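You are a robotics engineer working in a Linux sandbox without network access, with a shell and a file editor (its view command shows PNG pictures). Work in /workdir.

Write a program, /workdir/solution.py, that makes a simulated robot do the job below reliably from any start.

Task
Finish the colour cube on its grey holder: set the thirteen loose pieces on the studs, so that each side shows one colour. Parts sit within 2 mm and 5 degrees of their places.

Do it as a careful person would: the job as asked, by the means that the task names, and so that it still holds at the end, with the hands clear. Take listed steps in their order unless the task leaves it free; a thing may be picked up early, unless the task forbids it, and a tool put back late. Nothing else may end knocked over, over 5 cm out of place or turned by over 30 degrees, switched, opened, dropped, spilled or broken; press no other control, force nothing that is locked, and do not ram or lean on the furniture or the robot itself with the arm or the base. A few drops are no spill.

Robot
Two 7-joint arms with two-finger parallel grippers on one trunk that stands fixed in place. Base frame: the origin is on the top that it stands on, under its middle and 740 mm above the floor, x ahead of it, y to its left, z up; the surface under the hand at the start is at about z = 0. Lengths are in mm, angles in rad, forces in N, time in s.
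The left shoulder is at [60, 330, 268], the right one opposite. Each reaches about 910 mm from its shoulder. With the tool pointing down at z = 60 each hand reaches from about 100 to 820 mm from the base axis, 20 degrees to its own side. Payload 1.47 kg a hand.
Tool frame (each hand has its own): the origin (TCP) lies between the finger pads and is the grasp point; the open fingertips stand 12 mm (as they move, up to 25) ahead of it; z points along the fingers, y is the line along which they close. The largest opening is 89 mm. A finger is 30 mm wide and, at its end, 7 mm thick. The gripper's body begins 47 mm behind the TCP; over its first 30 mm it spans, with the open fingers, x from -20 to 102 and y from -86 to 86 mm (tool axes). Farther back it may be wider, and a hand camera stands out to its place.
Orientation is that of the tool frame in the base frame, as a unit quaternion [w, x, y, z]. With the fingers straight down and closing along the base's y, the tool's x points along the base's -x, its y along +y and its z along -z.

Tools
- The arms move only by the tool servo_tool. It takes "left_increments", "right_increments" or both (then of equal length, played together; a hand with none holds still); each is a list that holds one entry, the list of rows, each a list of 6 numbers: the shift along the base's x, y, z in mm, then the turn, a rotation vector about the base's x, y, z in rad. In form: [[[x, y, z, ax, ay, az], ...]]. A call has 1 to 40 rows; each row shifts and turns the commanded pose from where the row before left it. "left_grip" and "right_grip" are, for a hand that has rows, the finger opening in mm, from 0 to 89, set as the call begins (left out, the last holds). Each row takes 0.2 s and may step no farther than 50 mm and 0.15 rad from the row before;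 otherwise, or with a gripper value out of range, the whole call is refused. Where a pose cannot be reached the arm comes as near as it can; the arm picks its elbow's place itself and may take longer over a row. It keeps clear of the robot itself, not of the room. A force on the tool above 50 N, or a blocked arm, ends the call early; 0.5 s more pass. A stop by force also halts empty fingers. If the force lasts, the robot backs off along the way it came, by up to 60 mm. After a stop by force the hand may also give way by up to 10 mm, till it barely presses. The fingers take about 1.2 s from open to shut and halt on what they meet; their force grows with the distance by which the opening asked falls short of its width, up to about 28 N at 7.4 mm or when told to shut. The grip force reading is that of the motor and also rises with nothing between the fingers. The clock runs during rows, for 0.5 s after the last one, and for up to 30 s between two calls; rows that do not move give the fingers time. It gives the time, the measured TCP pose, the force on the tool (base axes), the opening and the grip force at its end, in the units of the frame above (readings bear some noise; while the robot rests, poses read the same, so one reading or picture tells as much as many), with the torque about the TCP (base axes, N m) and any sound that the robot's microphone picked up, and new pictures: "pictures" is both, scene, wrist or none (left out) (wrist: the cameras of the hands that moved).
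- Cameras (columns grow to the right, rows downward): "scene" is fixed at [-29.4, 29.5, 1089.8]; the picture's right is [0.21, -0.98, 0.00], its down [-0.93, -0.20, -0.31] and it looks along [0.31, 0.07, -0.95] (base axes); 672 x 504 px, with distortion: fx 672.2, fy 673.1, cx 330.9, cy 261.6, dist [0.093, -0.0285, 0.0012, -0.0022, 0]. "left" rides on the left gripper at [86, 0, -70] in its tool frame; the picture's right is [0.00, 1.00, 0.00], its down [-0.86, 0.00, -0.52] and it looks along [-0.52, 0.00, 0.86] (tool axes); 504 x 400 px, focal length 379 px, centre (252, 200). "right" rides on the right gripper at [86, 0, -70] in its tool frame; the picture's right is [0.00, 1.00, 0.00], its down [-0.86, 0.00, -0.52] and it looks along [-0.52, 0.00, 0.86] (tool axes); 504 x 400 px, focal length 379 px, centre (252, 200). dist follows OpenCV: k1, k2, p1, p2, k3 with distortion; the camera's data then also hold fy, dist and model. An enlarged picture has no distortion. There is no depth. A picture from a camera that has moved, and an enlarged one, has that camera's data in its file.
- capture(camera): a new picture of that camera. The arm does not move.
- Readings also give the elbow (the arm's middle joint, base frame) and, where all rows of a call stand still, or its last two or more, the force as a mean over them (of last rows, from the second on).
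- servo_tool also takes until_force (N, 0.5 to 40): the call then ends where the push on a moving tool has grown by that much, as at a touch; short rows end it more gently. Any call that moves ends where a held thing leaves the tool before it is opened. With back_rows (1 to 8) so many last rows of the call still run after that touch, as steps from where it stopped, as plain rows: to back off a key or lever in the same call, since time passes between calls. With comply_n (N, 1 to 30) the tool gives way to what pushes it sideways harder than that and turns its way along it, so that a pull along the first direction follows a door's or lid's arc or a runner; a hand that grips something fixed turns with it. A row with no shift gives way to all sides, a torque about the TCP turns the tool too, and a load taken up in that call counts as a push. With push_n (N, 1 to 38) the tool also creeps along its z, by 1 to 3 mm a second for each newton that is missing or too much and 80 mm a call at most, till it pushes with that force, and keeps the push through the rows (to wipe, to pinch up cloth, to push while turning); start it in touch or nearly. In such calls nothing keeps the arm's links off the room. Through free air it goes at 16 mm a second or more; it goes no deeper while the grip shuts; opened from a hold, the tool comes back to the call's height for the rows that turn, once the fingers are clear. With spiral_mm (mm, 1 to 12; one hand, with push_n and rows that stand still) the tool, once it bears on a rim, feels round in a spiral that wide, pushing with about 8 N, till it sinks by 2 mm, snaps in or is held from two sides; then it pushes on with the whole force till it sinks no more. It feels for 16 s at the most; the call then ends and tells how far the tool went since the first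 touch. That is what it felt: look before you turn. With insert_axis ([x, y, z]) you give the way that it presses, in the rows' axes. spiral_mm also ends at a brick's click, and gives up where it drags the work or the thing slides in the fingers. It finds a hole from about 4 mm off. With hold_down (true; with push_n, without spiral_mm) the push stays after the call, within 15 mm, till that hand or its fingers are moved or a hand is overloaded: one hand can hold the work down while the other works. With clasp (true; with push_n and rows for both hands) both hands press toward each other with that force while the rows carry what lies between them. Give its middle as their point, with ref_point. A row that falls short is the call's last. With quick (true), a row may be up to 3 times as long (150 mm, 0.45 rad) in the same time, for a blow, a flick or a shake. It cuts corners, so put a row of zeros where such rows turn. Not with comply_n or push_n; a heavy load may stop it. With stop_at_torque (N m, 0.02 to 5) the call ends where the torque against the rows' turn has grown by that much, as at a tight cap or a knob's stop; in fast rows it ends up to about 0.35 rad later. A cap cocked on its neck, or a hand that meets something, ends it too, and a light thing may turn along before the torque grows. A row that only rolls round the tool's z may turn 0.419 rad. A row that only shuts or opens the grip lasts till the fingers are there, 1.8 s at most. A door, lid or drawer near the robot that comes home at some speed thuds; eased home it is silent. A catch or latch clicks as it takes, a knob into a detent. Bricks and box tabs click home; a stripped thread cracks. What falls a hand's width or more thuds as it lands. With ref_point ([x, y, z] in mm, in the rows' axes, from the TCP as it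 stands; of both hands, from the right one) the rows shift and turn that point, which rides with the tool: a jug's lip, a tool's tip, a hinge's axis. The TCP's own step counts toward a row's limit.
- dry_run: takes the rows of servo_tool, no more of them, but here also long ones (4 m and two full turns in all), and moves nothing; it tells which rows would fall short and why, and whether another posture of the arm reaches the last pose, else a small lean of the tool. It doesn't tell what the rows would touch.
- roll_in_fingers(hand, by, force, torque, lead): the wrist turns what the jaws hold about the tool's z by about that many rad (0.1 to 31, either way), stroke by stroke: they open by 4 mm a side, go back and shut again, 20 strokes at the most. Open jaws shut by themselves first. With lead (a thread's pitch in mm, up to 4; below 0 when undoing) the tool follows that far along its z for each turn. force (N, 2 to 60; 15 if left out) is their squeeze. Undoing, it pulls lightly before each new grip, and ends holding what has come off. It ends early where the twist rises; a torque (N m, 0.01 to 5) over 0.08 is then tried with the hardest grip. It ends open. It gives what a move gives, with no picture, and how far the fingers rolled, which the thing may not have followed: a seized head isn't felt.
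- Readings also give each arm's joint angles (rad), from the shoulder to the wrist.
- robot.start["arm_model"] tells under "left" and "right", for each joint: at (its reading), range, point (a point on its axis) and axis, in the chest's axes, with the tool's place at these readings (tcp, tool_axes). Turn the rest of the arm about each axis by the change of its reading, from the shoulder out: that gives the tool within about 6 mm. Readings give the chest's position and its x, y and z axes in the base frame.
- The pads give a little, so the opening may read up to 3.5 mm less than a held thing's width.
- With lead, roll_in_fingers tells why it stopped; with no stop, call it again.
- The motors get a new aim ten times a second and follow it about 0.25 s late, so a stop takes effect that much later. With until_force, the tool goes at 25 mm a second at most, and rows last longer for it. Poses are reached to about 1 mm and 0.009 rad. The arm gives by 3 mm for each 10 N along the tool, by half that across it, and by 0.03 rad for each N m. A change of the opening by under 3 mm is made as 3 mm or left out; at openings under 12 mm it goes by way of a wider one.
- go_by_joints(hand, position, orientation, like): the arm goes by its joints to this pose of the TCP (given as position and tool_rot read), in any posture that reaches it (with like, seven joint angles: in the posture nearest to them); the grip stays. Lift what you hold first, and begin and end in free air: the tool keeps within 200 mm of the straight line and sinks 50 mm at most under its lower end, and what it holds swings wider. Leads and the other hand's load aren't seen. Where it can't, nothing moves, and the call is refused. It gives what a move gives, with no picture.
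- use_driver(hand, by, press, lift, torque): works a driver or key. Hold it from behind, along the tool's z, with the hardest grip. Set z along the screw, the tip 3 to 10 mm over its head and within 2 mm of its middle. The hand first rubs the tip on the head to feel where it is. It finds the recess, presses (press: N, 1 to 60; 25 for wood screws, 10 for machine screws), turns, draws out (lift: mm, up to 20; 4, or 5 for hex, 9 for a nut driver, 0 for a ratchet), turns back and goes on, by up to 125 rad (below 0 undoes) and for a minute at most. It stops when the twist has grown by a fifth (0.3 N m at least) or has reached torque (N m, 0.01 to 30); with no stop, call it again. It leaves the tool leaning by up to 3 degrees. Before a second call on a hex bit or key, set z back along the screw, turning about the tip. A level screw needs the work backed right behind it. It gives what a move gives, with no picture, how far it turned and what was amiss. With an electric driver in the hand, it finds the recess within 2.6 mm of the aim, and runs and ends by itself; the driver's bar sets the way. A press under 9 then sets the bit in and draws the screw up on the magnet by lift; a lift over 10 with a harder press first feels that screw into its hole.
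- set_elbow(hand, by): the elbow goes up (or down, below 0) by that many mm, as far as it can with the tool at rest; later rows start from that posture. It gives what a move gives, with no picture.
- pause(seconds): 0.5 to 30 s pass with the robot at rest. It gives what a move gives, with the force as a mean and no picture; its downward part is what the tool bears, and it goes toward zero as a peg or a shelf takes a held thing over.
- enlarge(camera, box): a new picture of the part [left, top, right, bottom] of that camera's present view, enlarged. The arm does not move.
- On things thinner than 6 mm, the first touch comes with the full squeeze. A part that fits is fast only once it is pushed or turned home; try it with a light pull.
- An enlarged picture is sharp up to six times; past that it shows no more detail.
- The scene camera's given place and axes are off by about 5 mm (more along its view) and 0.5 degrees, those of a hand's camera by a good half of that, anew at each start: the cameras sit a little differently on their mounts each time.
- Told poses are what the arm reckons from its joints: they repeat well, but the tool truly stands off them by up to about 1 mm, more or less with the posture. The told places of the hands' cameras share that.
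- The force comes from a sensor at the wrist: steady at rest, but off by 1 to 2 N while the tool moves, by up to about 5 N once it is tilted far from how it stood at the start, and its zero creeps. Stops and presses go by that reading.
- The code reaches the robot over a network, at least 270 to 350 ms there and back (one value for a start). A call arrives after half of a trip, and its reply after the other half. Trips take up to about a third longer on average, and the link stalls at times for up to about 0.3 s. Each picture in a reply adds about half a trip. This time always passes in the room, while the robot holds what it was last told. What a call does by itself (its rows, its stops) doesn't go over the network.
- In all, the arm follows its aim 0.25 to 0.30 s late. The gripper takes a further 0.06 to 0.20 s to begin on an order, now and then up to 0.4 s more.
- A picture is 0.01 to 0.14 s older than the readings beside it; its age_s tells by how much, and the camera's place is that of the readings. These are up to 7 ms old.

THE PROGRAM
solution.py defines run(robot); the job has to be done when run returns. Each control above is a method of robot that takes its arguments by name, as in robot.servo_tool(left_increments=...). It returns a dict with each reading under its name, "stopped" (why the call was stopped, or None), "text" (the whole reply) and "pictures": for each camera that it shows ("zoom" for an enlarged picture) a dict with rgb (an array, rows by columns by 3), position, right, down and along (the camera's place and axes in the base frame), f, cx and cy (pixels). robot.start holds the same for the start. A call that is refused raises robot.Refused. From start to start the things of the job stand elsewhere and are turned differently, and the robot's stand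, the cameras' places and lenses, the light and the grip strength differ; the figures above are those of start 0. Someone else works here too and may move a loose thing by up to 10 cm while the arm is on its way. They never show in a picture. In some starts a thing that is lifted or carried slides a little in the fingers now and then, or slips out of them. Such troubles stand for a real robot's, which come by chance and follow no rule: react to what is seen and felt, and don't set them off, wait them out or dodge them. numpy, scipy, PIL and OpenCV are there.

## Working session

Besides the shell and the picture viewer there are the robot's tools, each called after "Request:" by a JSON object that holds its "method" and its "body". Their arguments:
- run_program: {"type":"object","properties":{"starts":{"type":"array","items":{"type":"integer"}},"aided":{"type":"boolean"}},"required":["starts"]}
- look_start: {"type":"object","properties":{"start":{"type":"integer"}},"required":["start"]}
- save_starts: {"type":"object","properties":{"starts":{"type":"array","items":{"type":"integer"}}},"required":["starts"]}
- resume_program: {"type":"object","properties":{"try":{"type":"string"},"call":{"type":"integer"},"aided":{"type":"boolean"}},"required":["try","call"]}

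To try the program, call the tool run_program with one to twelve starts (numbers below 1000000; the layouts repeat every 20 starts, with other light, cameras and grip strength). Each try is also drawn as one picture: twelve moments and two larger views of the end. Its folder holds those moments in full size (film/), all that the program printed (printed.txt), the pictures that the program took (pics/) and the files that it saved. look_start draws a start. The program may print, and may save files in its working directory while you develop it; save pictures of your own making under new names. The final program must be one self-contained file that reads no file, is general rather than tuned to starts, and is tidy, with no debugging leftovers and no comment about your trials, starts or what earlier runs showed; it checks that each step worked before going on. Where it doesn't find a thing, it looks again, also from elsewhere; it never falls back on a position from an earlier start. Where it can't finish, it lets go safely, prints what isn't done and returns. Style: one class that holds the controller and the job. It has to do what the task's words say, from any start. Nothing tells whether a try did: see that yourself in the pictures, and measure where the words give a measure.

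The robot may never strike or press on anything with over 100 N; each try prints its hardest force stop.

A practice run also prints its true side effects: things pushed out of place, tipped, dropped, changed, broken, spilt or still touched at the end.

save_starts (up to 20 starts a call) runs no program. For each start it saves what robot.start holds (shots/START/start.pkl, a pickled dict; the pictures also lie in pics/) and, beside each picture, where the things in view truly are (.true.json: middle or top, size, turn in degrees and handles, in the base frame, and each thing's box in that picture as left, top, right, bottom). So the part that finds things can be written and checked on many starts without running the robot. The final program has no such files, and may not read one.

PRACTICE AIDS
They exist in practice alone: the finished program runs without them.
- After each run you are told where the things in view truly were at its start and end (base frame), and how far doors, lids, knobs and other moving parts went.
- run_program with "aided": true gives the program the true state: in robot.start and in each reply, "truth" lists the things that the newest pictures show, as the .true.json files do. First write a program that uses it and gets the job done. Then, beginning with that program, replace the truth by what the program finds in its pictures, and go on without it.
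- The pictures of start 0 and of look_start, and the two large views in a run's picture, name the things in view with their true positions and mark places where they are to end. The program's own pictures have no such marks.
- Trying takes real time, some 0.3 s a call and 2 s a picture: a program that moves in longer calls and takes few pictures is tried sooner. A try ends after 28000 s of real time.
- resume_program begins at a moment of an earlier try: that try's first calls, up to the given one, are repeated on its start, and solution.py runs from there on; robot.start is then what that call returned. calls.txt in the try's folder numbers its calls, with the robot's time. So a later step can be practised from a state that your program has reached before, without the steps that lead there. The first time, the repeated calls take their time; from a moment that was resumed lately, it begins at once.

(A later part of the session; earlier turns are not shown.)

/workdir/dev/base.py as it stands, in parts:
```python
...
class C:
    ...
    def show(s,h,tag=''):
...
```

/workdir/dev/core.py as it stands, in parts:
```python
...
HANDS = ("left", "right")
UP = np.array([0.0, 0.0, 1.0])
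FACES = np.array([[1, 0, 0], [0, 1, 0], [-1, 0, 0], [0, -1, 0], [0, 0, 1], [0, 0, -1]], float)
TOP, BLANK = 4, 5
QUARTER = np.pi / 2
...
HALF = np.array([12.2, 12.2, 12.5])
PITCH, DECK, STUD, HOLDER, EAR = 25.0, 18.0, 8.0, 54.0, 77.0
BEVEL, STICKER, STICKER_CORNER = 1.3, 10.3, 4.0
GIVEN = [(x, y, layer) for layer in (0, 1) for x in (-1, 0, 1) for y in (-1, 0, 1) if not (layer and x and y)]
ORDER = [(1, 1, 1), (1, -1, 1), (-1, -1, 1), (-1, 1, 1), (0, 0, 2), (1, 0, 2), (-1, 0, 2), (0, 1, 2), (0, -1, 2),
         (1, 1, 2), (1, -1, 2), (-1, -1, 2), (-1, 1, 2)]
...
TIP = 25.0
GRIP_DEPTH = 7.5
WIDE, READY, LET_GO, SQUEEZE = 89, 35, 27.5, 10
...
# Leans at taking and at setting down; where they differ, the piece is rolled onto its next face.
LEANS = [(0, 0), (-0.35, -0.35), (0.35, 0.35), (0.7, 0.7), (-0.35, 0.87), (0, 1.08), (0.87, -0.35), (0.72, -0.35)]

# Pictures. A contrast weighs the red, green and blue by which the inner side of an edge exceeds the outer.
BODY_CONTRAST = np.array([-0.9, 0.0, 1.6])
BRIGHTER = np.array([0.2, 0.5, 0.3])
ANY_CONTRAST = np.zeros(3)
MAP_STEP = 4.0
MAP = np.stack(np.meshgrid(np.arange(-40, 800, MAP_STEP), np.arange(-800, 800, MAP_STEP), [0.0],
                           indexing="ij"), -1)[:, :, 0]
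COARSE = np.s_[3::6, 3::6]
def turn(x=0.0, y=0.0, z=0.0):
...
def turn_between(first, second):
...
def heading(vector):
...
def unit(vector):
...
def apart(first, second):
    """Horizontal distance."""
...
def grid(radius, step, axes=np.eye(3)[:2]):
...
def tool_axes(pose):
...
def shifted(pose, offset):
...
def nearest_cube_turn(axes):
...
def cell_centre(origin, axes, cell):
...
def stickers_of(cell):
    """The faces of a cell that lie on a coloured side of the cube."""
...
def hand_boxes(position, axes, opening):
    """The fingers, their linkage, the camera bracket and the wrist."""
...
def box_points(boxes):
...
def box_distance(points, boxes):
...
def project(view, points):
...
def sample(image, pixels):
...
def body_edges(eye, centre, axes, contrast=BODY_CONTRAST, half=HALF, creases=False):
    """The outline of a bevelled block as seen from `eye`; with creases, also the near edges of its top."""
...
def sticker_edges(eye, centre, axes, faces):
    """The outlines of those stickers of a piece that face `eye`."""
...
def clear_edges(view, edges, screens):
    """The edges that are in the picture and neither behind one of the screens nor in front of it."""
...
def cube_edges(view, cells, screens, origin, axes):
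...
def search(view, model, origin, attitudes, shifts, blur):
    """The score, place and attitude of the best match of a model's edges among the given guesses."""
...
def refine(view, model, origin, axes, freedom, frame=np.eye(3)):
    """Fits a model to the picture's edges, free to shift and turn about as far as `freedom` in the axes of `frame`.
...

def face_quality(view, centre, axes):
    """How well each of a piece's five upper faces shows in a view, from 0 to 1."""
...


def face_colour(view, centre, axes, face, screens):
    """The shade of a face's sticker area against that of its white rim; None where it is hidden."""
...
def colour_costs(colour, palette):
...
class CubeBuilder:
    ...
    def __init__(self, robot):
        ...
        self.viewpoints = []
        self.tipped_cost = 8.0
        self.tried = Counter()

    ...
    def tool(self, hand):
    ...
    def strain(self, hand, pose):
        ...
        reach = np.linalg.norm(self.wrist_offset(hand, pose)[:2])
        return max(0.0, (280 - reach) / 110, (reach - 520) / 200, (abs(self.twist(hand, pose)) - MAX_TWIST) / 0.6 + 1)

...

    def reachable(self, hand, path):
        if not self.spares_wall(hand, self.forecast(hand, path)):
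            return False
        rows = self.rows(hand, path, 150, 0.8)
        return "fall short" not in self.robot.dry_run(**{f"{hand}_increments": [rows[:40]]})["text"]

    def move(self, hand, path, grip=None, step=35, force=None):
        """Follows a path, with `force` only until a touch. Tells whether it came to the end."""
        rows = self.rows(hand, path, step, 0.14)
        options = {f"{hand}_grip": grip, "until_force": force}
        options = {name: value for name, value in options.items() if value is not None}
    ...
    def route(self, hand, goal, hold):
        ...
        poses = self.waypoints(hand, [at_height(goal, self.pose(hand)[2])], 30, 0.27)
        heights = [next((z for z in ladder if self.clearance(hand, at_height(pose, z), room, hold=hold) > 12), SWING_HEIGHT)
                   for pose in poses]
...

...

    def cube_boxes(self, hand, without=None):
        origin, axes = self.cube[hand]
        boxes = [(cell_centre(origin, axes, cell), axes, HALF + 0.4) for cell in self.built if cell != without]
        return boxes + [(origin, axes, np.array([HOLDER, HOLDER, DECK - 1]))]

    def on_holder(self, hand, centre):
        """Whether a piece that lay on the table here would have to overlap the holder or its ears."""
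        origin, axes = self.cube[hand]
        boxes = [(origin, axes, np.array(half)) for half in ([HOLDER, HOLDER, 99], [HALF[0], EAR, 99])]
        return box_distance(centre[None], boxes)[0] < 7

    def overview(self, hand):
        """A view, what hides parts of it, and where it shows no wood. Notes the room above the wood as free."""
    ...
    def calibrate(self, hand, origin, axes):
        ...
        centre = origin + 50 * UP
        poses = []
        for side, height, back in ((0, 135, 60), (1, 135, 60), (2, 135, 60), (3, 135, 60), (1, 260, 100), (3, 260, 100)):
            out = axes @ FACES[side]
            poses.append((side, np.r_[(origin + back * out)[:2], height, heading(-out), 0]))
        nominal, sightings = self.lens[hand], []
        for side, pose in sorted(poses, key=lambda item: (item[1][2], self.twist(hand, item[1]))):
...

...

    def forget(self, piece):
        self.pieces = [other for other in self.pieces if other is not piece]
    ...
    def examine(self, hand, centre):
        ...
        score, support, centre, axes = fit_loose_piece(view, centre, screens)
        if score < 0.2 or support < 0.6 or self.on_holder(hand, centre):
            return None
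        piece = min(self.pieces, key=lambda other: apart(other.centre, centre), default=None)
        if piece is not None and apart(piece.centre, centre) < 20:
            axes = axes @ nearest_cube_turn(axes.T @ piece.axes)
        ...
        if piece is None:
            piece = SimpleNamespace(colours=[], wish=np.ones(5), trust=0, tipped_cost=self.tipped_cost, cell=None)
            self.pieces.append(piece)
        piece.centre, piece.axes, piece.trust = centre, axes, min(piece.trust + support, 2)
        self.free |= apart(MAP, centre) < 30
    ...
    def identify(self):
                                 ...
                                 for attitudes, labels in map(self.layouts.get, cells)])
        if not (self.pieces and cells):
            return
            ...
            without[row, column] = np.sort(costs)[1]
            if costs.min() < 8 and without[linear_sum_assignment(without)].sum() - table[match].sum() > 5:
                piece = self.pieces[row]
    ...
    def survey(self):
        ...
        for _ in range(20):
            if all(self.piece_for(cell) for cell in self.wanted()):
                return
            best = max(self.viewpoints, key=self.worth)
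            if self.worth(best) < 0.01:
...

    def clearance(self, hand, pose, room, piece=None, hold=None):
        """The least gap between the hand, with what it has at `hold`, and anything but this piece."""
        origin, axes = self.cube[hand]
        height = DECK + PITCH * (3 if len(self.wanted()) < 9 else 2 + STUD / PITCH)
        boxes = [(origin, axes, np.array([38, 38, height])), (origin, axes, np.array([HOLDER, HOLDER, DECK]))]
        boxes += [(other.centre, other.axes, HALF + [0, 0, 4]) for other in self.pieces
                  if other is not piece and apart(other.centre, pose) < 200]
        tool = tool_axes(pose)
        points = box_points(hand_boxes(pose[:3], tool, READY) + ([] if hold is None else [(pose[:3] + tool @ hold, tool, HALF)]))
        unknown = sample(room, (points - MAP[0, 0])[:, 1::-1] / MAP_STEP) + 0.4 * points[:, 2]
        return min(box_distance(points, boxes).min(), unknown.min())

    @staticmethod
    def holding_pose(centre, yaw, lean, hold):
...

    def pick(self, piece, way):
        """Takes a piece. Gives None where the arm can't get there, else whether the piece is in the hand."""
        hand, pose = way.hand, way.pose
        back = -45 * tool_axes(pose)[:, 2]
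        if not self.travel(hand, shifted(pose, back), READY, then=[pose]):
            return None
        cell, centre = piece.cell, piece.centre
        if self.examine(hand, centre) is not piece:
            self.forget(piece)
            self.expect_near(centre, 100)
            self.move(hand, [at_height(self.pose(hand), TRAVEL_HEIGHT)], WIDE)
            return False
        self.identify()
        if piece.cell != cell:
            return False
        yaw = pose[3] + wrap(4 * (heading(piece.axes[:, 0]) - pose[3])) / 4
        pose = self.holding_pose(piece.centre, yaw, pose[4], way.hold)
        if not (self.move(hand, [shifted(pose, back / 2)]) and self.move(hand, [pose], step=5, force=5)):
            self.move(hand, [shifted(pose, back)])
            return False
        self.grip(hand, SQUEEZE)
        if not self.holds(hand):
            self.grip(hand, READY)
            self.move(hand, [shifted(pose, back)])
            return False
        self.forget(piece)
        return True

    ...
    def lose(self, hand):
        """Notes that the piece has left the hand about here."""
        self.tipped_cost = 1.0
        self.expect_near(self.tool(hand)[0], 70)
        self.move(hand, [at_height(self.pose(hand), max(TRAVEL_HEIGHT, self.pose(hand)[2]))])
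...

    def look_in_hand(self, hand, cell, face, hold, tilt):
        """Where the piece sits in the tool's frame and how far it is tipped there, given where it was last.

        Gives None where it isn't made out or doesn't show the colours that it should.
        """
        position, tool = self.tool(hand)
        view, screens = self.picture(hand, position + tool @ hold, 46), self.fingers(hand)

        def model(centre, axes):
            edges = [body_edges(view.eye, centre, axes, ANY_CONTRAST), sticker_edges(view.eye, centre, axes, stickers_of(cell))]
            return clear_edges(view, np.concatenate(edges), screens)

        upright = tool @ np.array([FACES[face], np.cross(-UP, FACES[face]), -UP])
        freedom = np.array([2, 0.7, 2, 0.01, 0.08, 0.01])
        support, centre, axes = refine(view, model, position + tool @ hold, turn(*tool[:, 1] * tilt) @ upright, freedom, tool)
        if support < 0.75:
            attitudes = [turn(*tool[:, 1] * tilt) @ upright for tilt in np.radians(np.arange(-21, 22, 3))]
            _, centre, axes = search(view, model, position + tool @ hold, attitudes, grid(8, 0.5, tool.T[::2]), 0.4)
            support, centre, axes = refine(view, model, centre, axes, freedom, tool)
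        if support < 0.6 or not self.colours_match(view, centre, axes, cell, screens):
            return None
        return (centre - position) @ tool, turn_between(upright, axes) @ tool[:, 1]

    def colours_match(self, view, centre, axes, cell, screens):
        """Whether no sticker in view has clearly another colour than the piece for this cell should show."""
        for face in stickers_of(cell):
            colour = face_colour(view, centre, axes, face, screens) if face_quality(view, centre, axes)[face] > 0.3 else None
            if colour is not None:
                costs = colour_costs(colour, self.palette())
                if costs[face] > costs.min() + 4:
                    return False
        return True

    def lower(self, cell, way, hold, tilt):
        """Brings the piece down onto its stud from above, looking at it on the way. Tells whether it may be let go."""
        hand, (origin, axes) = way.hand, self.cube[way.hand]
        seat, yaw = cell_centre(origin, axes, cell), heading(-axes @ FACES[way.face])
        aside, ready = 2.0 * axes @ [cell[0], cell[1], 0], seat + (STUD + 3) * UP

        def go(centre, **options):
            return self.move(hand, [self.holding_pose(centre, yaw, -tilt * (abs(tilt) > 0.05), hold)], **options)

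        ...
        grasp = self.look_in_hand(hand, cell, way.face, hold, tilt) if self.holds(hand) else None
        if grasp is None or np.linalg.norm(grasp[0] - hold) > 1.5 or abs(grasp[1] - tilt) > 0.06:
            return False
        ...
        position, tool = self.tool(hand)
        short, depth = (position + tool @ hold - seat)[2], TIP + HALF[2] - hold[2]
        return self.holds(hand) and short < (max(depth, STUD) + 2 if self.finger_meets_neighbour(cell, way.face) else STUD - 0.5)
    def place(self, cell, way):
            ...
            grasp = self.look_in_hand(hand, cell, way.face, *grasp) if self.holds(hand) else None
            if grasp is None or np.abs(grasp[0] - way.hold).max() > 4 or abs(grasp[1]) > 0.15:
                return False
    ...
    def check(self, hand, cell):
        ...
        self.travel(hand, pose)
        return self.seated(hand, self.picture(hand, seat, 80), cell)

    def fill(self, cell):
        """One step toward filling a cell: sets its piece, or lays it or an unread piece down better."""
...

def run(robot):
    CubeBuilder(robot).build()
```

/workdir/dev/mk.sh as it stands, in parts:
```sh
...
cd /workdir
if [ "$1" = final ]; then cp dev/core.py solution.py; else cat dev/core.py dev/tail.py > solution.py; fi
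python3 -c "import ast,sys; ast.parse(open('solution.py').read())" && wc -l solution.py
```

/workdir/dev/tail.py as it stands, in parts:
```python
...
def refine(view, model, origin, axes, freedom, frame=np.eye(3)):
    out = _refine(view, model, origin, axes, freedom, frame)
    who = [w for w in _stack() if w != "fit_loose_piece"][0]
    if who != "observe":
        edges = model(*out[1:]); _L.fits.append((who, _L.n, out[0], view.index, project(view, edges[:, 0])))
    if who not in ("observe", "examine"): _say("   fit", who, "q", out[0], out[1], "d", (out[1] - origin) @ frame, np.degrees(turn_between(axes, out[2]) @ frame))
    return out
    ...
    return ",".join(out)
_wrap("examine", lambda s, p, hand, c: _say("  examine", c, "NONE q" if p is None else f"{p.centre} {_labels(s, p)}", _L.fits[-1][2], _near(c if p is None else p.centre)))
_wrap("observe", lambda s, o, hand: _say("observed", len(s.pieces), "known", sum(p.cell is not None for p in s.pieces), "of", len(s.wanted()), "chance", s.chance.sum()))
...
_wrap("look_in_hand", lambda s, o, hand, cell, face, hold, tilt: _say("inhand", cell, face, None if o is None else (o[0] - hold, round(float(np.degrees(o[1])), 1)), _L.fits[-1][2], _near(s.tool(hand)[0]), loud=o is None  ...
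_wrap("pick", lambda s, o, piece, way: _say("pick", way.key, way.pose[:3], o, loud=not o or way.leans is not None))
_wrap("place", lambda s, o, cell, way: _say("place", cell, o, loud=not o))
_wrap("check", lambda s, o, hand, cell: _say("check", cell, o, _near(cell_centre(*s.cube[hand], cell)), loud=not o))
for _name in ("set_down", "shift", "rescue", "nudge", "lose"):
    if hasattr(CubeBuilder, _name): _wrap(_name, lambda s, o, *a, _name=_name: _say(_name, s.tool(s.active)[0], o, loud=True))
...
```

```bash
cd /workdir && cat > dev/t_hand.py <<'E'
import sys,pickle,glob; sys.path.insert(0,'/workdir/dev')
from core import *
np.set_printoptions(precision=2,suppress=True,linewidth=200)
def load(v):
    rgb=cv2.imdecode(v['png'],1).astype(np.float32)
    return SimpleNamespace(eye=v['eye'],axes=v['axes'],f=v['f'],centre=v['centre'],size=v['size'],rgb=rgb,smooth=cv2.GaussianBlur(rgb,(0,0),0.8))
if __name__=='__main__':
  R=[]
  for d in sorted(glob.glob(sys.argv[1])):
    V,F=pickle.load(open(d+'/views.pkl','rb'))
    for v in V:
        if 'look_in_hand' not in v['who']: continue
        cell,face,hold=[v['locals'][k] for k in('cell','face','hold')]
        if cell[2]==1 and face not in stickers_of(cell): continue
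        view=load(v); position,tool=v['tool']; screens=hand_boxes(position,tool,v['opening'])[:6]
        hold=np.array([0 if cell[0] and cell[1] else -4*FACES[face]@cell,0,30.])
        def model(c,a): return clear_edges(view,sticker_edges(view.eye,c,a,stickers_of(cell)),screens)
        upright=tool@np.array([FACES[face],np.cross(-UP,FACES[face]),-UP])
        _,c,a=search(view,model,position+tool@hold,[upright],grid(5,0.5,tool.T[2:]),0.4)
        q,c,a=refine(view,model,c,a,np.array(eval(sys.argv[2])),tool)
        T=min([t for t in v['truth'] if 'piece' in t['name']],key=lambda t:np.linalg.norm(t['centre']-c))
        err=(c-np.array(T['centre'])+[0,0,4 if cell[2]==1 else 0])@tool
        kind='stud' if cell[2]==1 else 'two' if face in stickers_of(cell) else 'top'
        R.append((kind,d[-2:]+v['hand'][0],v['n'],q,*err,np.degrees(turn_between(upright,a)@tool[:,1]),T['tilt']))
  for kind in('stud','two','top'):
    A=np.array([r[3:] for r in R if r[0]==kind]); print(kind,len(A),'qmin',A[:,0].min().round(2),'mean',A.mean(0),'sd',A.std(0),'max',np.abs(A).max(0))
  for r in R:
    if r[3]<0.8 or abs(r[4])>1.7 or abs(r[6])>2 or abs(r[7])>2: print(r[:3],np.array(r[3:]))
E
python3 dev/t_hand.py 'runs/012_*' '[1,0.7,1.5,0.01,0.03,0.01]'
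```

```text
stud 70 qmin 0.86 mean [ 1.    0.81 -0.24 -0.82  0.05  0.03] sd [0.02 0.6  0.61 0.42 0.62 0.17] max [1.   2.16 1.67 1.8  4.06 1.  ]
two 89 qmin 0.93 mean [ 0.98  0.64 -0.1  -0.28 -0.33  0.08] sd [0.02 0.59 0.6  0.38 0.23 0.27] max [1.   1.7  1.68 1.22 0.73 1.  ]
top 64 qmin 0.82 mean [ 0.99  0.86 -0.2  -0.77 -0.15  0.11] sd [0.03 0.58 0.53 0.46 0.29 0.31] max [1.   1.95 1.95 1.7  1.   1.  ]
('stud', 't0r', 154) [ 0.86  0.17 -0.41  0.4   4.06  0.  ]
('stud', '11r', 144) [ 1.    1.94 -0.12 -0.67 -0.16  0.  ]
('stud', '11r', 148) [ 1.    2.12 -0.33 -1.45 -0.15  0.  ]
('stud', '11r', 190) [ 1.    1.85  0.05 -0.94  0.11  0.  ]
('top', '11r', 235) [ 1.    1.95  0.34 -1.48 -0.01  1.  ]
('two', '11r', 256) [ 1.    1.7  -1.07 -0.26 -0.32  0.  ]
('stud', '16r', 201) [ 1.    1.81 -0.11 -1.09 -0.1   0.  ]
('stud', '16r', 205) [ 1.    2.16 -0.14 -0.95 -0.26  0.  ]
('stud', '16r', 221) [ 0.93  1.74 -1.46  0.13  2.91  0.  ]
('stud', '16r', 225) [ 1.    1.83 -0.09 -1.04  0.18  0.  ]
('top', 't3l', 403) [ 0.96  1.88 -0.02 -1.02 -0.1   0.  ]
('stud', 't9r', 112) [ 1.    1.92 -0.99 -0.34 -0.08  1.  ]
('top', 't9r', 247) [ 1.    1.86 -0.62 -1.11 -0.3   0.  ]
('top', 't9r', 331) [ 1.    1.76  0.1  -1.13 -0.47  0.  ]
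```

```bash
cd /workdir && cat > dev/ed.py <<'E'
import re
class Ed:
    def __init__(s,f='/workdir/dev/core.py'): s.f=f; s.s=open(f).read()
    def rep(s,a,b,n=1):
        assert s.s.count(a)==n,(s.s.count(a),a)
        s.s=s.s.replace(a,b)
    def method(s,name,new):
        m=re.search(r'(    @staticmethod\n)?    def %s\(self.*?(?=\n\n    (?:def |@|# )|\n\n\n)'%name,s.s,re.S); assert m,name
        s.s=s.s[:m.start()]+new.strip('\n')+s.s[m.end():]
    def func(s,name,new):
        m=re.search(r'^def %s\(.*?(?=\n\n\n)'%name,s.s,re.S|re.M); assert m,name
        s.s=s.s[:m.start()]+new.strip('\n')+s.s[m.end():]
    def save(s): open(s.f,'w').write(s.s)
E
cp dev/core.py dev/core_v2.py && python3 - <<'E'
import sys; sys.path.insert(0,'dev')
from ed import Ed
e=Ed(); rep=e.rep; method=e.method
rep("BEVEL, STICKER, STICKER_CORNER = 1.3, 10.3, 4.0","BEVEL, STICKER, STICKER_CORNER = 1.3, 10.38, 4.0")
rep("(280 - reach) / 110","(280 - reach) / 85")
rep('''(0.87, -0.35), (0.72, -0.35)]
''','''(0.87, -0.35), (0.72, -0.35)]
# Where a piece may sit in the tool's frame while it is only being moved, from the firmest grip to the most sparing.
HOLDS = np.array([[-4, 0, 22], [0, 0, 29], [-7, 0, 28], [7, 0, 28], [0, 0, 32]], float)
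''')
method('reachable','''
    def reachable(self, hand, path):
        postures = np.array(self.forecast(hand, path))
        low, high = np.array(self.robot.start["arm_model"][hand]["range"]).T
        room = np.minimum(postures - low, high - postures)
        if (room < np.minimum(0.08, room[0] - 0.01)).any() or not self.spares_wall(hand, postures):
            return False
        rows = self.rows(hand, path, 150, 0.8)
        return "fall short" not in self.robot.dry_run(**{f"{hand}_increments": [rows[:40]]})["text"]
''')
method('cube_boxes','''
    def cube_boxes(self, hand, without=None):
        """The holder, the pieces on it and their bare studs."""
        origin, axes = self.cube[hand]
        boxes = [(origin, axes, np.array([HOLDER, HOLDER, DECK]))]
        for x, y, layer in set(self.built) - {without}:
            centre = cell_centre(origin, axes, (x, y, layer))
            boxes.append((centre, axes, HALF + 0.4))
            if layer < 2 and (x, y, layer + 1) not in [*self.built, without]:
                boxes.append((centre + HALF[2] * UP, axes, np.array([4.5, 4.5, STUD])))
        return boxes
''')
method('clearance','''
    def clearance(self, hand, pose, room, piece=None, hold=None):
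        """The least gap between the hand, with what it has at `hold`, and anything but this piece."""
        tool = tool_axes(pose)
        load = [] if hold is None else [(pose[:3] + tool @ hold, tool, HALF)]
        points = box_points(hand_boxes(pose[:3], tool, READY) + load)
        gap = (sample(room, (points - MAP[0, 0])[:, 1::-1] / MAP_STEP) + 0.4 * points[:, 2]).min()
        others = [(other.centre, other.axes, HALF + [0, 0, 4]) for other in self.pieces if other is not piece]
        for box in self.cube_boxes(hand) + others:
            near = np.abs(points - box[0]).max(1) < np.linalg.norm(box[2]) + 15
            gap = box_distance(points[near], [box]).min(initial=gap)
        return min(gap, points[:, 2].min(), 15)
''')
method('ways','''
    def setting_grasps(self, hand, piece, axes):
        """The grasps by the rim in which a hand can set an upright piece on its stud."""
        cell = piece.cell
        for face in stickers_of(cell) if cell[2] == 1 else range(4):
            inward = 0 if cell[0] and cell[1] else -4 * FACES[face] @ cell
            hold = np.array([inward, 0, TIP - GRIP_DEPTH + HALF[2]])
            pose = self.holding_pose(piece.centre, heading(-axes @ FACES[face]), 0, hold)
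            goal = self.over_seat(hand, cell, face, hold)
            if self.strain(hand, goal) < 1:
                cost = (0.9 * self.finger_meets_neighbour(cell, face) + 0.4 * (face not in stickers_of(cell))
                        + 2 * self.strain(hand, goal) + 0.15 * abs(self.twist(hand, goal) - self.twist(hand, pose)))
                yield SimpleNamespace(cost=cost, hand=hand, pose=pose, hold=hold, face=face, leans=None, skew=0)

    def moving_grasps(self, hand, piece, axes):
        """The grasps in which a hand can lay a piece down elsewhere; best are those that roll it toward upright."""
        top = axes[:, 2]
        for face, leans, (rank, hold), skew in itertools.product(range(6), LEANS, enumerate(HOLDS), (0, -0.3, 0.3)):
            normal = axes @ FACES[face]
            across = np.cross(normal, UP)
            roll = QUARTER * round((leans[1] - leans[0]) / QUARTER)
            gain = (turn(*across * roll) @ top - top)[2]
            if abs(normal[2]) < 0.72 and np.abs(unit(across) @ axes).max() > 0.85 and (gain > 0.5 or not roll):
                cost = 20 - 10 * gain + abs(leans[0]) - 3 * abs(leans[1] - leans[0]) + 0.5 * rank + 3 * abs(skew)
                pose = self.holding_pose(piece.centre, heading(-normal) + skew, leans[0], hold)
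                yield SimpleNamespace(cost=cost, hand=hand, pose=pose, hold=hold, face=face, leans=leans, skew=skew)

    def ways(self, piece):
        """Grasps that have room, best first: those that set the piece on its stud, then those that lay it down better."""
        axes = piece.axes if piece.cell is None else piece.axes @ piece.attitude
        room, grasps, ways = self.room_map(), [], {}
        for hand in HANDS:
            grasps += self.moving_grasps(hand, piece, axes)
            if piece.cell is not None and axes[2, 2] > 0.9:
                grasps += self.setting_grasps(hand, piece, axes)
        for way in grasps:
            way.key, way.strain = (piece.cell, way.hand, way.face, way.leans), self.strain(way.hand, way.pose)
            way.cost += (2 * way.strain + 0.5 * (way.hand != self.active) + 3 * self.tried[way.key]
                         + apart(way.pose, self.shoulder(way.hand)) / 500)
        for way in sorted(grasps, key=lambda way: way.cost):
            if way.strain < 1 and way.key not in ways and len(ways) < 16:
                gap = self.clearance(way.hand, way.pose, room, piece)
                if gap > 1.5:
                    way.cost += 4 / gap
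                    ways[way.key] = way
        return sorted(ways.values(), key=lambda way: way.cost)

    def over_seat(self, hand, cell, face, hold):
        """The pose in which a piece hangs over its cell, clear of all studs, with this face toward the camera."""
        origin, axes = self.cube[hand]
        centre = cell_centre(origin, axes, cell) + axes @ [2 * cell[0], 2 * cell[1], PITCH + STUD + 5]
        return self.holding_pose(centre, heading(-axes @ FACES[face]), 0, hold)
''')
method('pick','''
    def pick(self, piece, way):
        """Takes a piece. Gives None where the arm can't get there, else whether the piece is in the hand."""
        hand, pose = way.hand, way.pose
        back = -45 * tool_axes(pose)[:, 2]
        if not self.travel(hand, shifted(pose, back), READY, then=[pose]):
            return None
        cell, centre, axes = piece.cell, piece.centre, piece.axes
        if not piece.perched and self.examine(hand, centre) is not piece:
            self.forget(piece)
            self.expect_near(centre, 100)
            return False
        self.identify()
        if piece.cell != cell:
            return False
        pose = self.holding_pose(piece.centre, pose[3] + turn_between(axes, piece.axes)[2], pose[4], way.hold)
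        if self.move(hand, [shifted(pose, back / 2)]) and self.move(hand, [pose], step=5, force=5):
            self.grip(hand, SQUEEZE)
            if self.holds(hand):
                self.forget(piece)
                return True
            self.grip(hand, READY)
        self.move(hand, [shifted(pose, back)])
        if piece.perched:
            self.forget(piece)
        return False
''')
method('look_in_hand','''
    def look_in_hand(self, hand, cell, face, hold, tilt):
        """Where the piece sits in the tool's frame and how far it is tipped there, given where it was last.

        Gives None where it isn't made out or doesn't show the colours that it should.
        """
        position, tool = self.tool(hand)
        view, screens = self.picture(hand, position + tool @ hold, 46), self.fingers(hand)

        def model(centre, axes):
            return clear_edges(view, sticker_edges(view.eye, centre, axes, stickers_of(cell)), screens)

        upright = tool @ np.array([FACES[face], np.cross(-UP, FACES[face]), -UP])
        for tilts, shifts in (([tilt], grid(5, 0.5, tool.T[2:])), (np.arange(-6, 7) / 20, grid(7, 0.5, tool.T[::2]))):
            attitudes = [turn(*tool[:, 1] * angle) @ upright for angle in tilts]
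            _, centre, axes = search(view, model, position + tool @ hold, attitudes, shifts, 0.4)
            support, centre, axes = refine(view, model, centre, axes, np.array([1, 0.7, 1.5, 0.01, 0.03, 0.01]), tool)
            if support > 0.75 and self.colours_match(view, centre, axes, cell, screens):
                return (centre - position) @ tool, turn_between(upright, axes) @ tool[:, 1]
        return None
''')
method('colours_match','''
    def colours_match(self, view, centre, axes, cell, screens):
        """Whether no side sticker in view has clearly another colour than the piece for this cell should show."""
        quality = face_quality(view, centre, axes)
        for face in set(stickers_of(cell)) - {TOP}:
            colour = face_colour(view, centre, axes, face, screens) if quality[face] > 0.3 else None
            if colour is not None:
                costs = colour_costs(colour, self.palette()[:BLANK])
                if costs[face] > costs.min() + 4:
                    return False
        return True
''')
rep("-tilt * (abs(tilt) > 0.05)","-tilt * (abs(tilt) > 0.075)")
rep("np.linalg.norm(grasp[0] - hold) > 1.5 or abs(grasp[1] - tilt) > 0.06:","abs(grasp[0][0] - hold[0]) > 1.2 or abs(grasp[1] - tilt) > 0.08:")
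rep("(position + tool @ hold - seat)[2], TIP + HALF[2] - hold[2]","(position + tool @ grasp[0] - seat)[2], TIP + HALF[2] - grasp[0][2]")
rep('''        hand, (origin, axes) = way.hand, self.cube[way.hand]
        above = cell_centre(origin, axes, cell) + 2.0 * axes @ [cell[0], cell[1], 0] + (PITCH + STUD + 5) * UP
        above = self.holding_pose(above, heading(-axes @ FACES[way.face]), 0, way.hold)
''','''        hand, above = way.hand, self.over_seat(way.hand, cell, way.face, way.hold)
''')
rep("np.abs(grasp[0] - way.hold).max() > 4 or","np.abs(grasp[0] - way.hold).max() > 4.5 or")
method('seated','''
    def locate_cube(self, hand, view):
        """The cube's place and axes as this view shows them."""
        def model(origin, axes):
            return cube_edges(view, self.built, self.fingers(hand), origin, axes)

        support, *found = refine(view, model, *self.cube[hand], np.array([1.5, 1.5, 0.7, 0.002, 0.002, 0.01]))
        return found if support > 0.4 else self.cube[hand]

    def seated(self, hand, view, cube, cell):
        """Whether a view shows the piece of this cell in its place, with the right colours outward."""
        seat, screens = cell_centre(*cube, cell), self.fingers(hand) + self.cube_boxes(hand, cell)

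        def model(centre, axes):
            return clear_edges(view, sticker_edges(view.eye, centre, axes, stickers_of(cell)), screens)

        support, centre, axes = refine(view, model, seat, cube[1], np.array([1, 1, 0.7, 0.02, 0.02, 0.05]))
        return (support > 0.7 and np.linalg.norm(centre - seat) < 2 and np.linalg.norm(turn_between(cube[1], axes)) < 0.085
                and self.colours_match(view, centre, axes, cell, screens))
''')
rep('''        return self.seated(hand, self.picture(hand, seat, 80), cell)''','''        view = self.picture(hand, seat, 90)
        return self.seated(hand, view, self.locate_cube(hand, view), cell)

    def side_pose(self, hand, side, height, back):
        """A pose from which the camera looks down at one side of the cube."""
        origin, axes = self.cube[hand]
        out = axes @ FACES[side]
        return np.r_[(origin + back * out)[:2], height, heading(-out), 0]

    def inspect(self, cells, height=165):
        """Looks at the cube from all sides. Notes pieces that lie on it, and gives those of the cells that are right."""
        right = set()
        for side in range(4):
            poses = {hand: self.side_pose(hand, side, height, 80) for hand in HANDS}
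            for hand in sorted(HANDS, key=lambda hand: self.strain(hand, poses[hand]) + 0.7 * (hand != self.active)):
                if self.strain(hand, poses[hand]) < 1 and self.travel(hand, poses[hand], WIDE):
                    view = self.picture(hand, self.cube[hand][0] + 55 * UP, 170)
                    cube = self.locate_cube(hand, view)
                    right.update(cell for cell in cells if (side in stickers_of(cell) or not any(cell[:2]))
                                 and self.seated(hand, view, cube, cell))
                    self.note_perched(hand, view, right)
                    break
        return right

    def note_perched(self, hand, view, seated=()):
        """Finds by their stickers those loose pieces in a view that don't lie flat on the table."""
        screens = self.fingers(hand)
        known = [cell_centre(*self.cube[hand], cell) for cell in [*self.built, *seated]]
        known += [piece.centre for piece in self.pieces if not piece.perched]
        self.pieces = [piece for piece in self.pieces if min(np.linalg.norm(known - piece.centre, axis=1)) > 9
                       or not piece.perched]

        def model(centre, axes):
            edges = [body_edges(view.eye, centre, axes, ANY_CONTRAST), sticker_edges(view.eye, centre, axes, [TOP])]
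            return clear_edges(view, np.concatenate(edges), screens)

        for guesses in sticker_poses(view):
            if any(np.linalg.norm(known - centre, axis=1).min() < 14 for centre, _ in guesses):
                continue
            fits = [refine(view, model, centre, axes, np.array([3, 3, 3, 0.12, 0.12, 0.12])) for centre, axes in guesses]
            support, centre, axes = max(fits, key=lambda fit: fit[0])
            rivals = [piece for piece in self.pieces if np.linalg.norm(piece.centre - centre) < 25]
            if support > 0.6 and HALF[2] + 1.5 < centre[2] < 130 and all(piece.trust < support for piece in rivals):
                self.pieces = [piece for piece in self.pieces if not any(piece is rival for rival in rivals)]
                self.add_piece(centre, axes @ nearest_cube_turn(axes.T), perched=True).trust = support''')
rep('''            piece = SimpleNamespace(colours=[], wish=np.ones(5), trust=0, tipped_cost=self.tipped_cost, cell=None)
            self.pieces.append(piece)
''','''            piece = self.add_piece(centre, axes)
''')
rep('''    def forget(self, piece):''','''    def add_piece(self, centre, axes, perched=False):
        self.pieces.append(SimpleNamespace(centre=centre, axes=axes, perched=perched, cell=None, colours=[], trust=0,
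                                           wish=np.ones(5) * (not perched), tipped_cost=self.tipped_cost))
        return self.pieces[-1]

    def forget(self, piece):''')
rep('''        poses = []
        for side, height, back in ((0, 135, 60), (1, 135, 60), (2, 135, 60), (3, 135, 60), (1, 260, 100), (3, 260, 100)):
            out = axes @ FACES[side]
            poses.append((side, np.r_[(origin + back * out)[:2], height, heading(-out), 0]))
''','''        poses = [(side, self.side_pose(hand, side, 135, 60)) for side in range(4)]
        poses += [(side, self.side_pose(hand, side, 260, 100)) for side in (1, 3)]
''')
rep('''def face_quality(''','''def sticker_poses(view):
    """For each patch that is shaped like a sticker, the two poses of a piece that would show it so on its top."""
    square = STICKER * np.array([[-1, 1, 0], [1, 1, 0], [1, -1, 0], [-1, -1, 0]], float)
    intrinsics = np.array([[view.f, 0, view.centre[0]], [0, view.f, view.centre[1]], [0, 0, 1]])
    darkest, middles = view.smooth.min(-1), []
    for level in np.geomspace(220, 12, 24):
        for contour in cv2.findContours(np.uint8(darkest < level), cv2.RETR_LIST, cv2.CHAIN_APPROX_NONE)[0]:
            moments = cv2.moments(contour)
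            area = moments["m00"]
            if not 120 < area < view.size.prod() / 8:
                continue
            middle = np.array([moments["m10"], moments["m01"]]) / area
            spread = np.linalg.cholesky(np.array([[moments["mu20"], moments["mu11"]],
                                                  [moments["mu11"], moments["mu02"]]]) / area)
            rim = np.linalg.solve(spread, (contour[:, 0] - middle).T).T @ [1, 1j]
            diagonals = np.exp(1j * (np.angle((rim ** 4).sum()) / 4 + QUARTER * np.arange(4)))
            sides = (rim[:, None] / diagonals / np.exp(0.5j * QUARTER)).real.max(1)
            if sides.std() > 0.085 or any(apart(middle, other) < 3 for other in middles):
                continue
            corners = middle + 2.49 * np.c_[diagonals.real, diagonals.imag] @ spread.T
            _, turns, places, _ = cv2.solvePnPGeneric(square, corners, intrinsics, None, flags=cv2.SOLVEPNP_IPPE_SQUARE)
            attitudes = [view.axes @ turn(*angles.ravel()) for angles in turns]
            middles.append(middle)
            yield [(view.eye + view.axes @ place.ravel() - HALF[2] * axes[:, 2], axes)
                   for place, axes in zip(places, attitudes)]


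def face_quality(''')
rep('''        piece = min(self.pieces, key=lambda other: apart(other.centre, centre), default=None)
''','''        self.pieces = [other for other in self.pieces if not (other.perched and apart(other.centre, centre) < 12)]
        piece = min(self.pieces, key=lambda other: apart(other.centre, centre), default=None)
''')
rep('''        if score < 0.2 or support < 0.6 or self.on_holder(hand, centre):
''','''        if score < 0.2 or support < 0.6 or self.on_holder(hand, centre):
            if self.lost:
                self.note_perched(hand, view)
''')
rep("        self.tipped_cost = 8.0\n","        self.lost = False\n")
rep("tipped_cost=self.tipped_cost))","tipped_cost=1 if self.lost else 8))")
rep("        self.tipped_cost = 1.0\n","        self.lost = True\n")
rep("if not (self.pieces and cells):","if not (self.pieces and cells):")
rep('''            if costs.min() < 8 and without''','''            if costs.min() < 8 and not self.pieces[row].perched and without''')
rep('''            if all(self.piece_for(cell) for cell in self.wanted()):
                return
''','''            if all(map(self.piece_for, self.wanted())) or any(piece.perched for piece in self.pieces):
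                return
''')
i=e.s.index("    def fill(self, cell):"); j=e.s.index("def run(robot):")
e.s=e.s[:i]+'''    def handle(self, piece):
        """Sets a piece on its stud or, where that can't be done from where it lies, lays it down better.

        Tells whether there was any way to get at it.
        """
        cell = piece.cell
        for way in self.ways(piece)[:8]:
            self.tried[way.key] += 1
            taken = self.pick(piece, way)
            if taken and way.leans is None and self.place(cell, way):
                if self.check(way.hand, cell):
                    self.built.append(cell)
                else:
                    self.lose(way.hand)
            elif taken and not (self.holds(way.hand) and self.set_down(way)):
                self.lose(way.hand)
            if taken is not None:
                return True
        return False

    def advance(self, cell):
        """Takes one step toward filling a cell."""
        self.survey()
        if len(self.pieces) < len(self.wanted()):
            self.built += self.inspect([cell])
            self.identify()
            if cell in self.built:
                return
        perched = [piece for piece in self.pieces if piece.perched]
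        piece = perched[0] if perched else self.piece_for(cell) or self.piece_for(None)
        if piece is None:
            self.lost = True
            self.expect_near(self.cube[self.active][0], 250)
        elif not self.handle(piece):
            near = min(self.pieces, key=lambda other: apart(other.centre, piece.centre) + 99 * (other is piece))
            near.cell = None
            if near is piece or apart(near.centre, piece.centre) > 55 or not self.handle(near):
                self.forget(piece)
                self.expect_near(piece.centre, 30)

    def prepare(self):
        """Learns where the side wall and the cube are, and how the cameras sit."""
        self.move("left", [np.r_[self.pose("left")[:3], QUARTER, 0]])
        self.overview("left")
        for hand in HANDS:
            self.park(hand)
        origin, axes = self.find_cube()
        self.free |= apart(MAP, origin) < 120
        for hand in reversed(HANDS):
            self.calibrate(hand, origin, axes)
        area = (apart(MAP[COARSE], origin) < 450) & (np.abs(MAP[COARSE][..., 0] - origin[0]) < 220)
        self.chance = len(ORDER) * area / area.sum()
        self.plan_viewpoints()

    def build(self):
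        self.prepare()
        for cell in ORDER:
            for _ in range(12):
                if cell not in self.built:
                    self.advance(cell)
            if cell not in self.built:
                raise RuntimeError(f"gave up on {cell}")
        right = self.inspect(ORDER)
        self.built = GIVEN + [cell for cell in ORDER if cell in right]
        self.park(self.active)


'''+e.s[j:]
e.save()
t=Ed('dev/tail.py')
t.rep('''for _name in ("set_down"''','''_wrap("note_perched", lambda s, o, hand, *a: [_say("  perched", p.centre, "tilt", np.degrees(np.arccos(min(p.axes[2, 2], 1))), "q", p.trust, _near(p.centre)) for p in s.pieces if p.perched])
_wrap("inspect", lambda s, o, cells, *a: _say("inspect", len(o), "of", len(cells), loud=len(o) != 13))
for _name in ("set_down"''')
t.rep('''loud=not o or way.leans is not None))''','''way.hold, way.skew, loud=not o or way.leans is not None))''')
t.rep('''if who not in ("observe", "examine"):''','''if who not in ("observe", "examine", "note_perched"):''')
t.rep('''[w for w in _stack() if w != "fit_loose_piece"][0]''','''[w for w in _stack() if w not in ("fit_loose_piece", "refine")][0]''')
t.rep('''_L.fits[-1][2], _near(c if p is None else p.centre)''','''[f for f in _L.fits if f[0] == "examine"][-1][2], _near(c if p is None else p.centre)''')
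t.save()
E
sh dev/mk.sh; python3 dev/t_hand.py 'runs/012_*' '[1,0.7,1.5,0.01,0.03,0.01]' | head -3
cat > dev/t_ways.py <<'E'
import sys,pickle,time; sys.path.insert(0,'/workdir/dev')
from core import *
S=pickle.load(open('/workdir/shots/0/start.pkl','rb'))
me=CubeBuilder(SimpleNamespace(start=S)); o=np.array([339.,-10,0]); me.cube={h:(o,np.eye(3)) for h in HANDS}; me.free[:]=True; me.built+=ORDER[:-1]; me.active='left'
for dirn in ((1,0),(-1,0),(0,1)):
  for gap in (0.5,6,12,20):
    out=[]
    for yaw in (0,10,20,30,45):
        a=np.radians(yaw); c=o+np.r_[np.array(dirn)*(54+gap+12.2*(np.cos(a)+np.sin(a)))+(np.array([30,0]) if dirn[1] else 0),12.5]
        me.pieces=[]; p=me.add_piece(c,turn(z=a)); p.cell=ORDER[-1]; p.attitude=np.eye(3); t=time.time(); w=me.ways(p)
        out.append('none' if not w else f'{w[0].leans} {w[0].hold[::2].astype(int)} {w[0].skew}')
    print(dirn,gap,' | '.join(out),round(time.time()-t,1))
E
python3 dev/t_ways.py
```

```text
1342 solution.py
stud 70 qmin 0.86 mean [ 1.    0.32 -0.24 -0.18 -0.02  0.03] sd [0.02 0.6  0.61 0.42 0.61 0.17] max [1.   1.66 1.67 1.17 3.98 1.  ]
two 89 qmin 0.95 mean [ 0.99  0.21 -0.11  0.21 -0.13  0.08] sd [0.01 0.59 0.6  0.38 0.21 0.27] max [1.   1.75 1.68 0.99 0.54 1.  ]
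top 64 qmin 0.75 mean [ 0.98  0.37 -0.21 -0.25 -0.02  0.11] sd [0.04 0.67 0.53 0.56 0.35 0.31] max [1.   2.79 1.96 2.43 1.3  1.  ]
(1, 0) 0.5 none | none | none | none | none 1.8
(1, 0) 6 none | none | none | none | none 2.0
(1, 0) 12 None [ 0 30] 0 | none | none | none | none 1.8
(1, 0) 20 None [ 0 30] 0 | none | none | none | none 2.0
(-1, 0) 0.5 (0, 0) [-7 28] 0 | none | none | none | none 2.1
(-1, 0) 6 None [ 0 30] 0 | none | none | none | none 2.2
(-1, 0) 12 none | none | none | none | none 2.1
(-1, 0) 20 none | none | none | none | none 2.0
(0, 1) 0.5 none | none | none | none | none 2.0
(0, 1) 6 none | none | none | none | none 1.9
(0, 1) 12 none | none | none | none | none 1.9
(0, 1) 20 none | none | none | none | none 1.9/workdir/dev/core.py:908: RuntimeWarning: overflow encountered in multiply
  return (outside - inside) * MAP_STEP
```

```bash
cd /workdir && sed -i 's/me.free\[:\]=True/me.free|=apart(MAP,o)<330/' dev/t_ways.py && python3 dev/t_ways.py; python3 dev/t_hand.py 'runs/012_*' '[1,0.7,1.5,0.01,0.03,0.01]' | tail -n +4
```

```text
(1, 0) 0.5 (-0.35, -0.35) [ 0 29] 0 | (-0.35, -0.35) [ 0 29] 0 | (0, 0) [-4 22] -0.3 | (0.7, 0.7) [ 0 29] 0 | (0.7, 0.7) [ 0 29] -0.3 1.9
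(1, 0) 6 None [ 0 30] 0 | (0, 0) [-4 22] 0 | (0, 0) [-4 22] 0 | (0, 0) [-4 22] -0.3 | (0.7, 0.7) [ 0 29] 0 1.4
(1, 0) 12 None [ 0 30] 0 | None [ 0 30] 0 | None [ 0 30] 0 | (0, 0) [-4 22] 0 | (0, 0) [-4 22] -0.3 1.2
(1, 0) 20 None [ 0 30] 0 | None [ 0 30] 0 | None [ 0 30] 0 | None [ 0 30] 0 | (0, 0) [-4 22] -0.3 1.1
(-1, 0) 0.5 (0.35, 0.35) [ 0 29] 0 | (0.7, 0.7) [ 0 29] 0 | (0, 0) [-4 22] -0.3 | (0.7, 0.7) [ 0 29] 0 | (0.7, 0.7) [ 0 29] 0.3 1.7
(-1, 0) 6 None [ 0 30] 0 | (0, 0) [-4 22] 0 | (0, 0) [-4 22] 0 | (0, 0) [-4 22] -0.3 | (0.7, 0.7) [ 0 29] 0 1.1
(-1, 0) 12 None [ 0 30] 0 | None [ 0 30] 0 | None [ 0 30] 0 | (0, 0) [-4 22] 0 | (0, 0) [-4 22] -0.3 0.9
(-1, 0) 20 None [ 0 30] 0 | None [ 0 30] 0 | None [ 0 30] 0 | None [ 0 30] 0 | (0, 0) [-4 22] -0.3 0.6
(0, 1) 0.5 (-0.35, -0.35) [ 0 29] 0 | (0.7, 0.7) [ 0 29] 0 | (0.7, 0.7) [ 0 29] 0 | (0.7, 0.7) [ 0 29] 0 | (0.7, 0.7) [ 0 29] -0.3 1.8
(0, 1) 6 None [ 0 30] 0 | (0, 0) [-4 22] 0 | (0, 0) [-4 22] -0.3 | (0.7, 0.7) [ 0 29] 0 | (0.7, 0.7) [ 0 29] 0 1.4
(0, 1) 12 None [ 0 30] 0 | None [ 0 30] 0 | None [ 0 30] 0 | (0.35, 0.35) [ 0 29] 0 | (0, 0) [-4 22] 0 1.1
(0, 1) 20 None [ 0 30] 0 | None [ 0 30] 0 | None [ 0 30] 0 | None [ 0 30] 0 | None [ 0 30] 0 0.5
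('stud', 't0r', 154) [ 0.86 -0.33 -0.44  1.04  3.98  0.  ]
('two', 't0r', 403) [ 1.   -1.75 -1.22  0.87 -0.35  0.  ]
('top', '10l', 280) [ 0.75  2.79 -0.67 -2.43  1.3   0.  ]
('top', '10l', 284) [ 0.79  1.58 -0.66 -1.69  0.74  0.  ]
('stud', '16r', 221) [ 0.93  1.26 -1.46  0.78  2.83  0.  ]
```

```bash
cd /workdir && python3 - <<'E'
import sys,pickle; sys.path.insert(0,'dev')
from t_hand import *
ims=[]
for s,n in ((10,280),(10,284),(0,154),(16,221)):
    V,F=pickle.load(open(f'runs/012_start{s}/views.pkl','rb')); v=[v for v in V if v['n']==n][0]
    cell,face=[v['locals'][k] for k in('cell','face')]
    view=load(v); position,tool=v['tool']; screens=hand_boxes(position,tool,v['opening'])[:6]
    hold=np.array([0 if cell[0] and cell[1] else -4*FACES[face]@cell,0,30.])
    def model(c,a): return clear_edges(view,sticker_edges(view.eye,c,a,stickers_of(cell)),screens)
    upright=tool@np.array([FACES[face],np.cross(-UP,FACES[face]),-UP])
    _,c,a=search(view,model,position+tool@hold,[upright],grid(5,0.5,tool.T[2:]),0.4); print((c-position)@tool)
    q,c,a=refine(view,model,c,a,np.array([1,0.7,1.5,0.01,0.03,0.01]),tool); print(q,(c-position)@tool)
    im=np.clip(255*(view.rgb[...,::-1]/np.percentile(view.rgb,99.5))**.7,0,255).astype(np.uint8).copy()
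    for p in project(view,model(c,a)[:,0]): cv2.circle(im,tuple(np.round(p*16).astype(int).tolist()),20,(0,255,0),-1,cv2.LINE_AA,4)
    ims.append(cv2.resize(im,(504,400))[30:,60:440])
cv2.imwrite('view/a.png',np.hstack(ims))
E
```

```text
[ 4.   0.  27.5]
0.75 [ 4.95 -0.24 26.86]
[ 4.  -0.  27.5]
0.7857142857142857 [ 4.1  -0.14 27.7 ]
[-0.  -0.  30.5]
0.8571428571428571 [ 0.76 -0.72 31.34]
[-0.  0. 31.]
0.9285714285714286 [ 1.46 -0.4  30.78]
```

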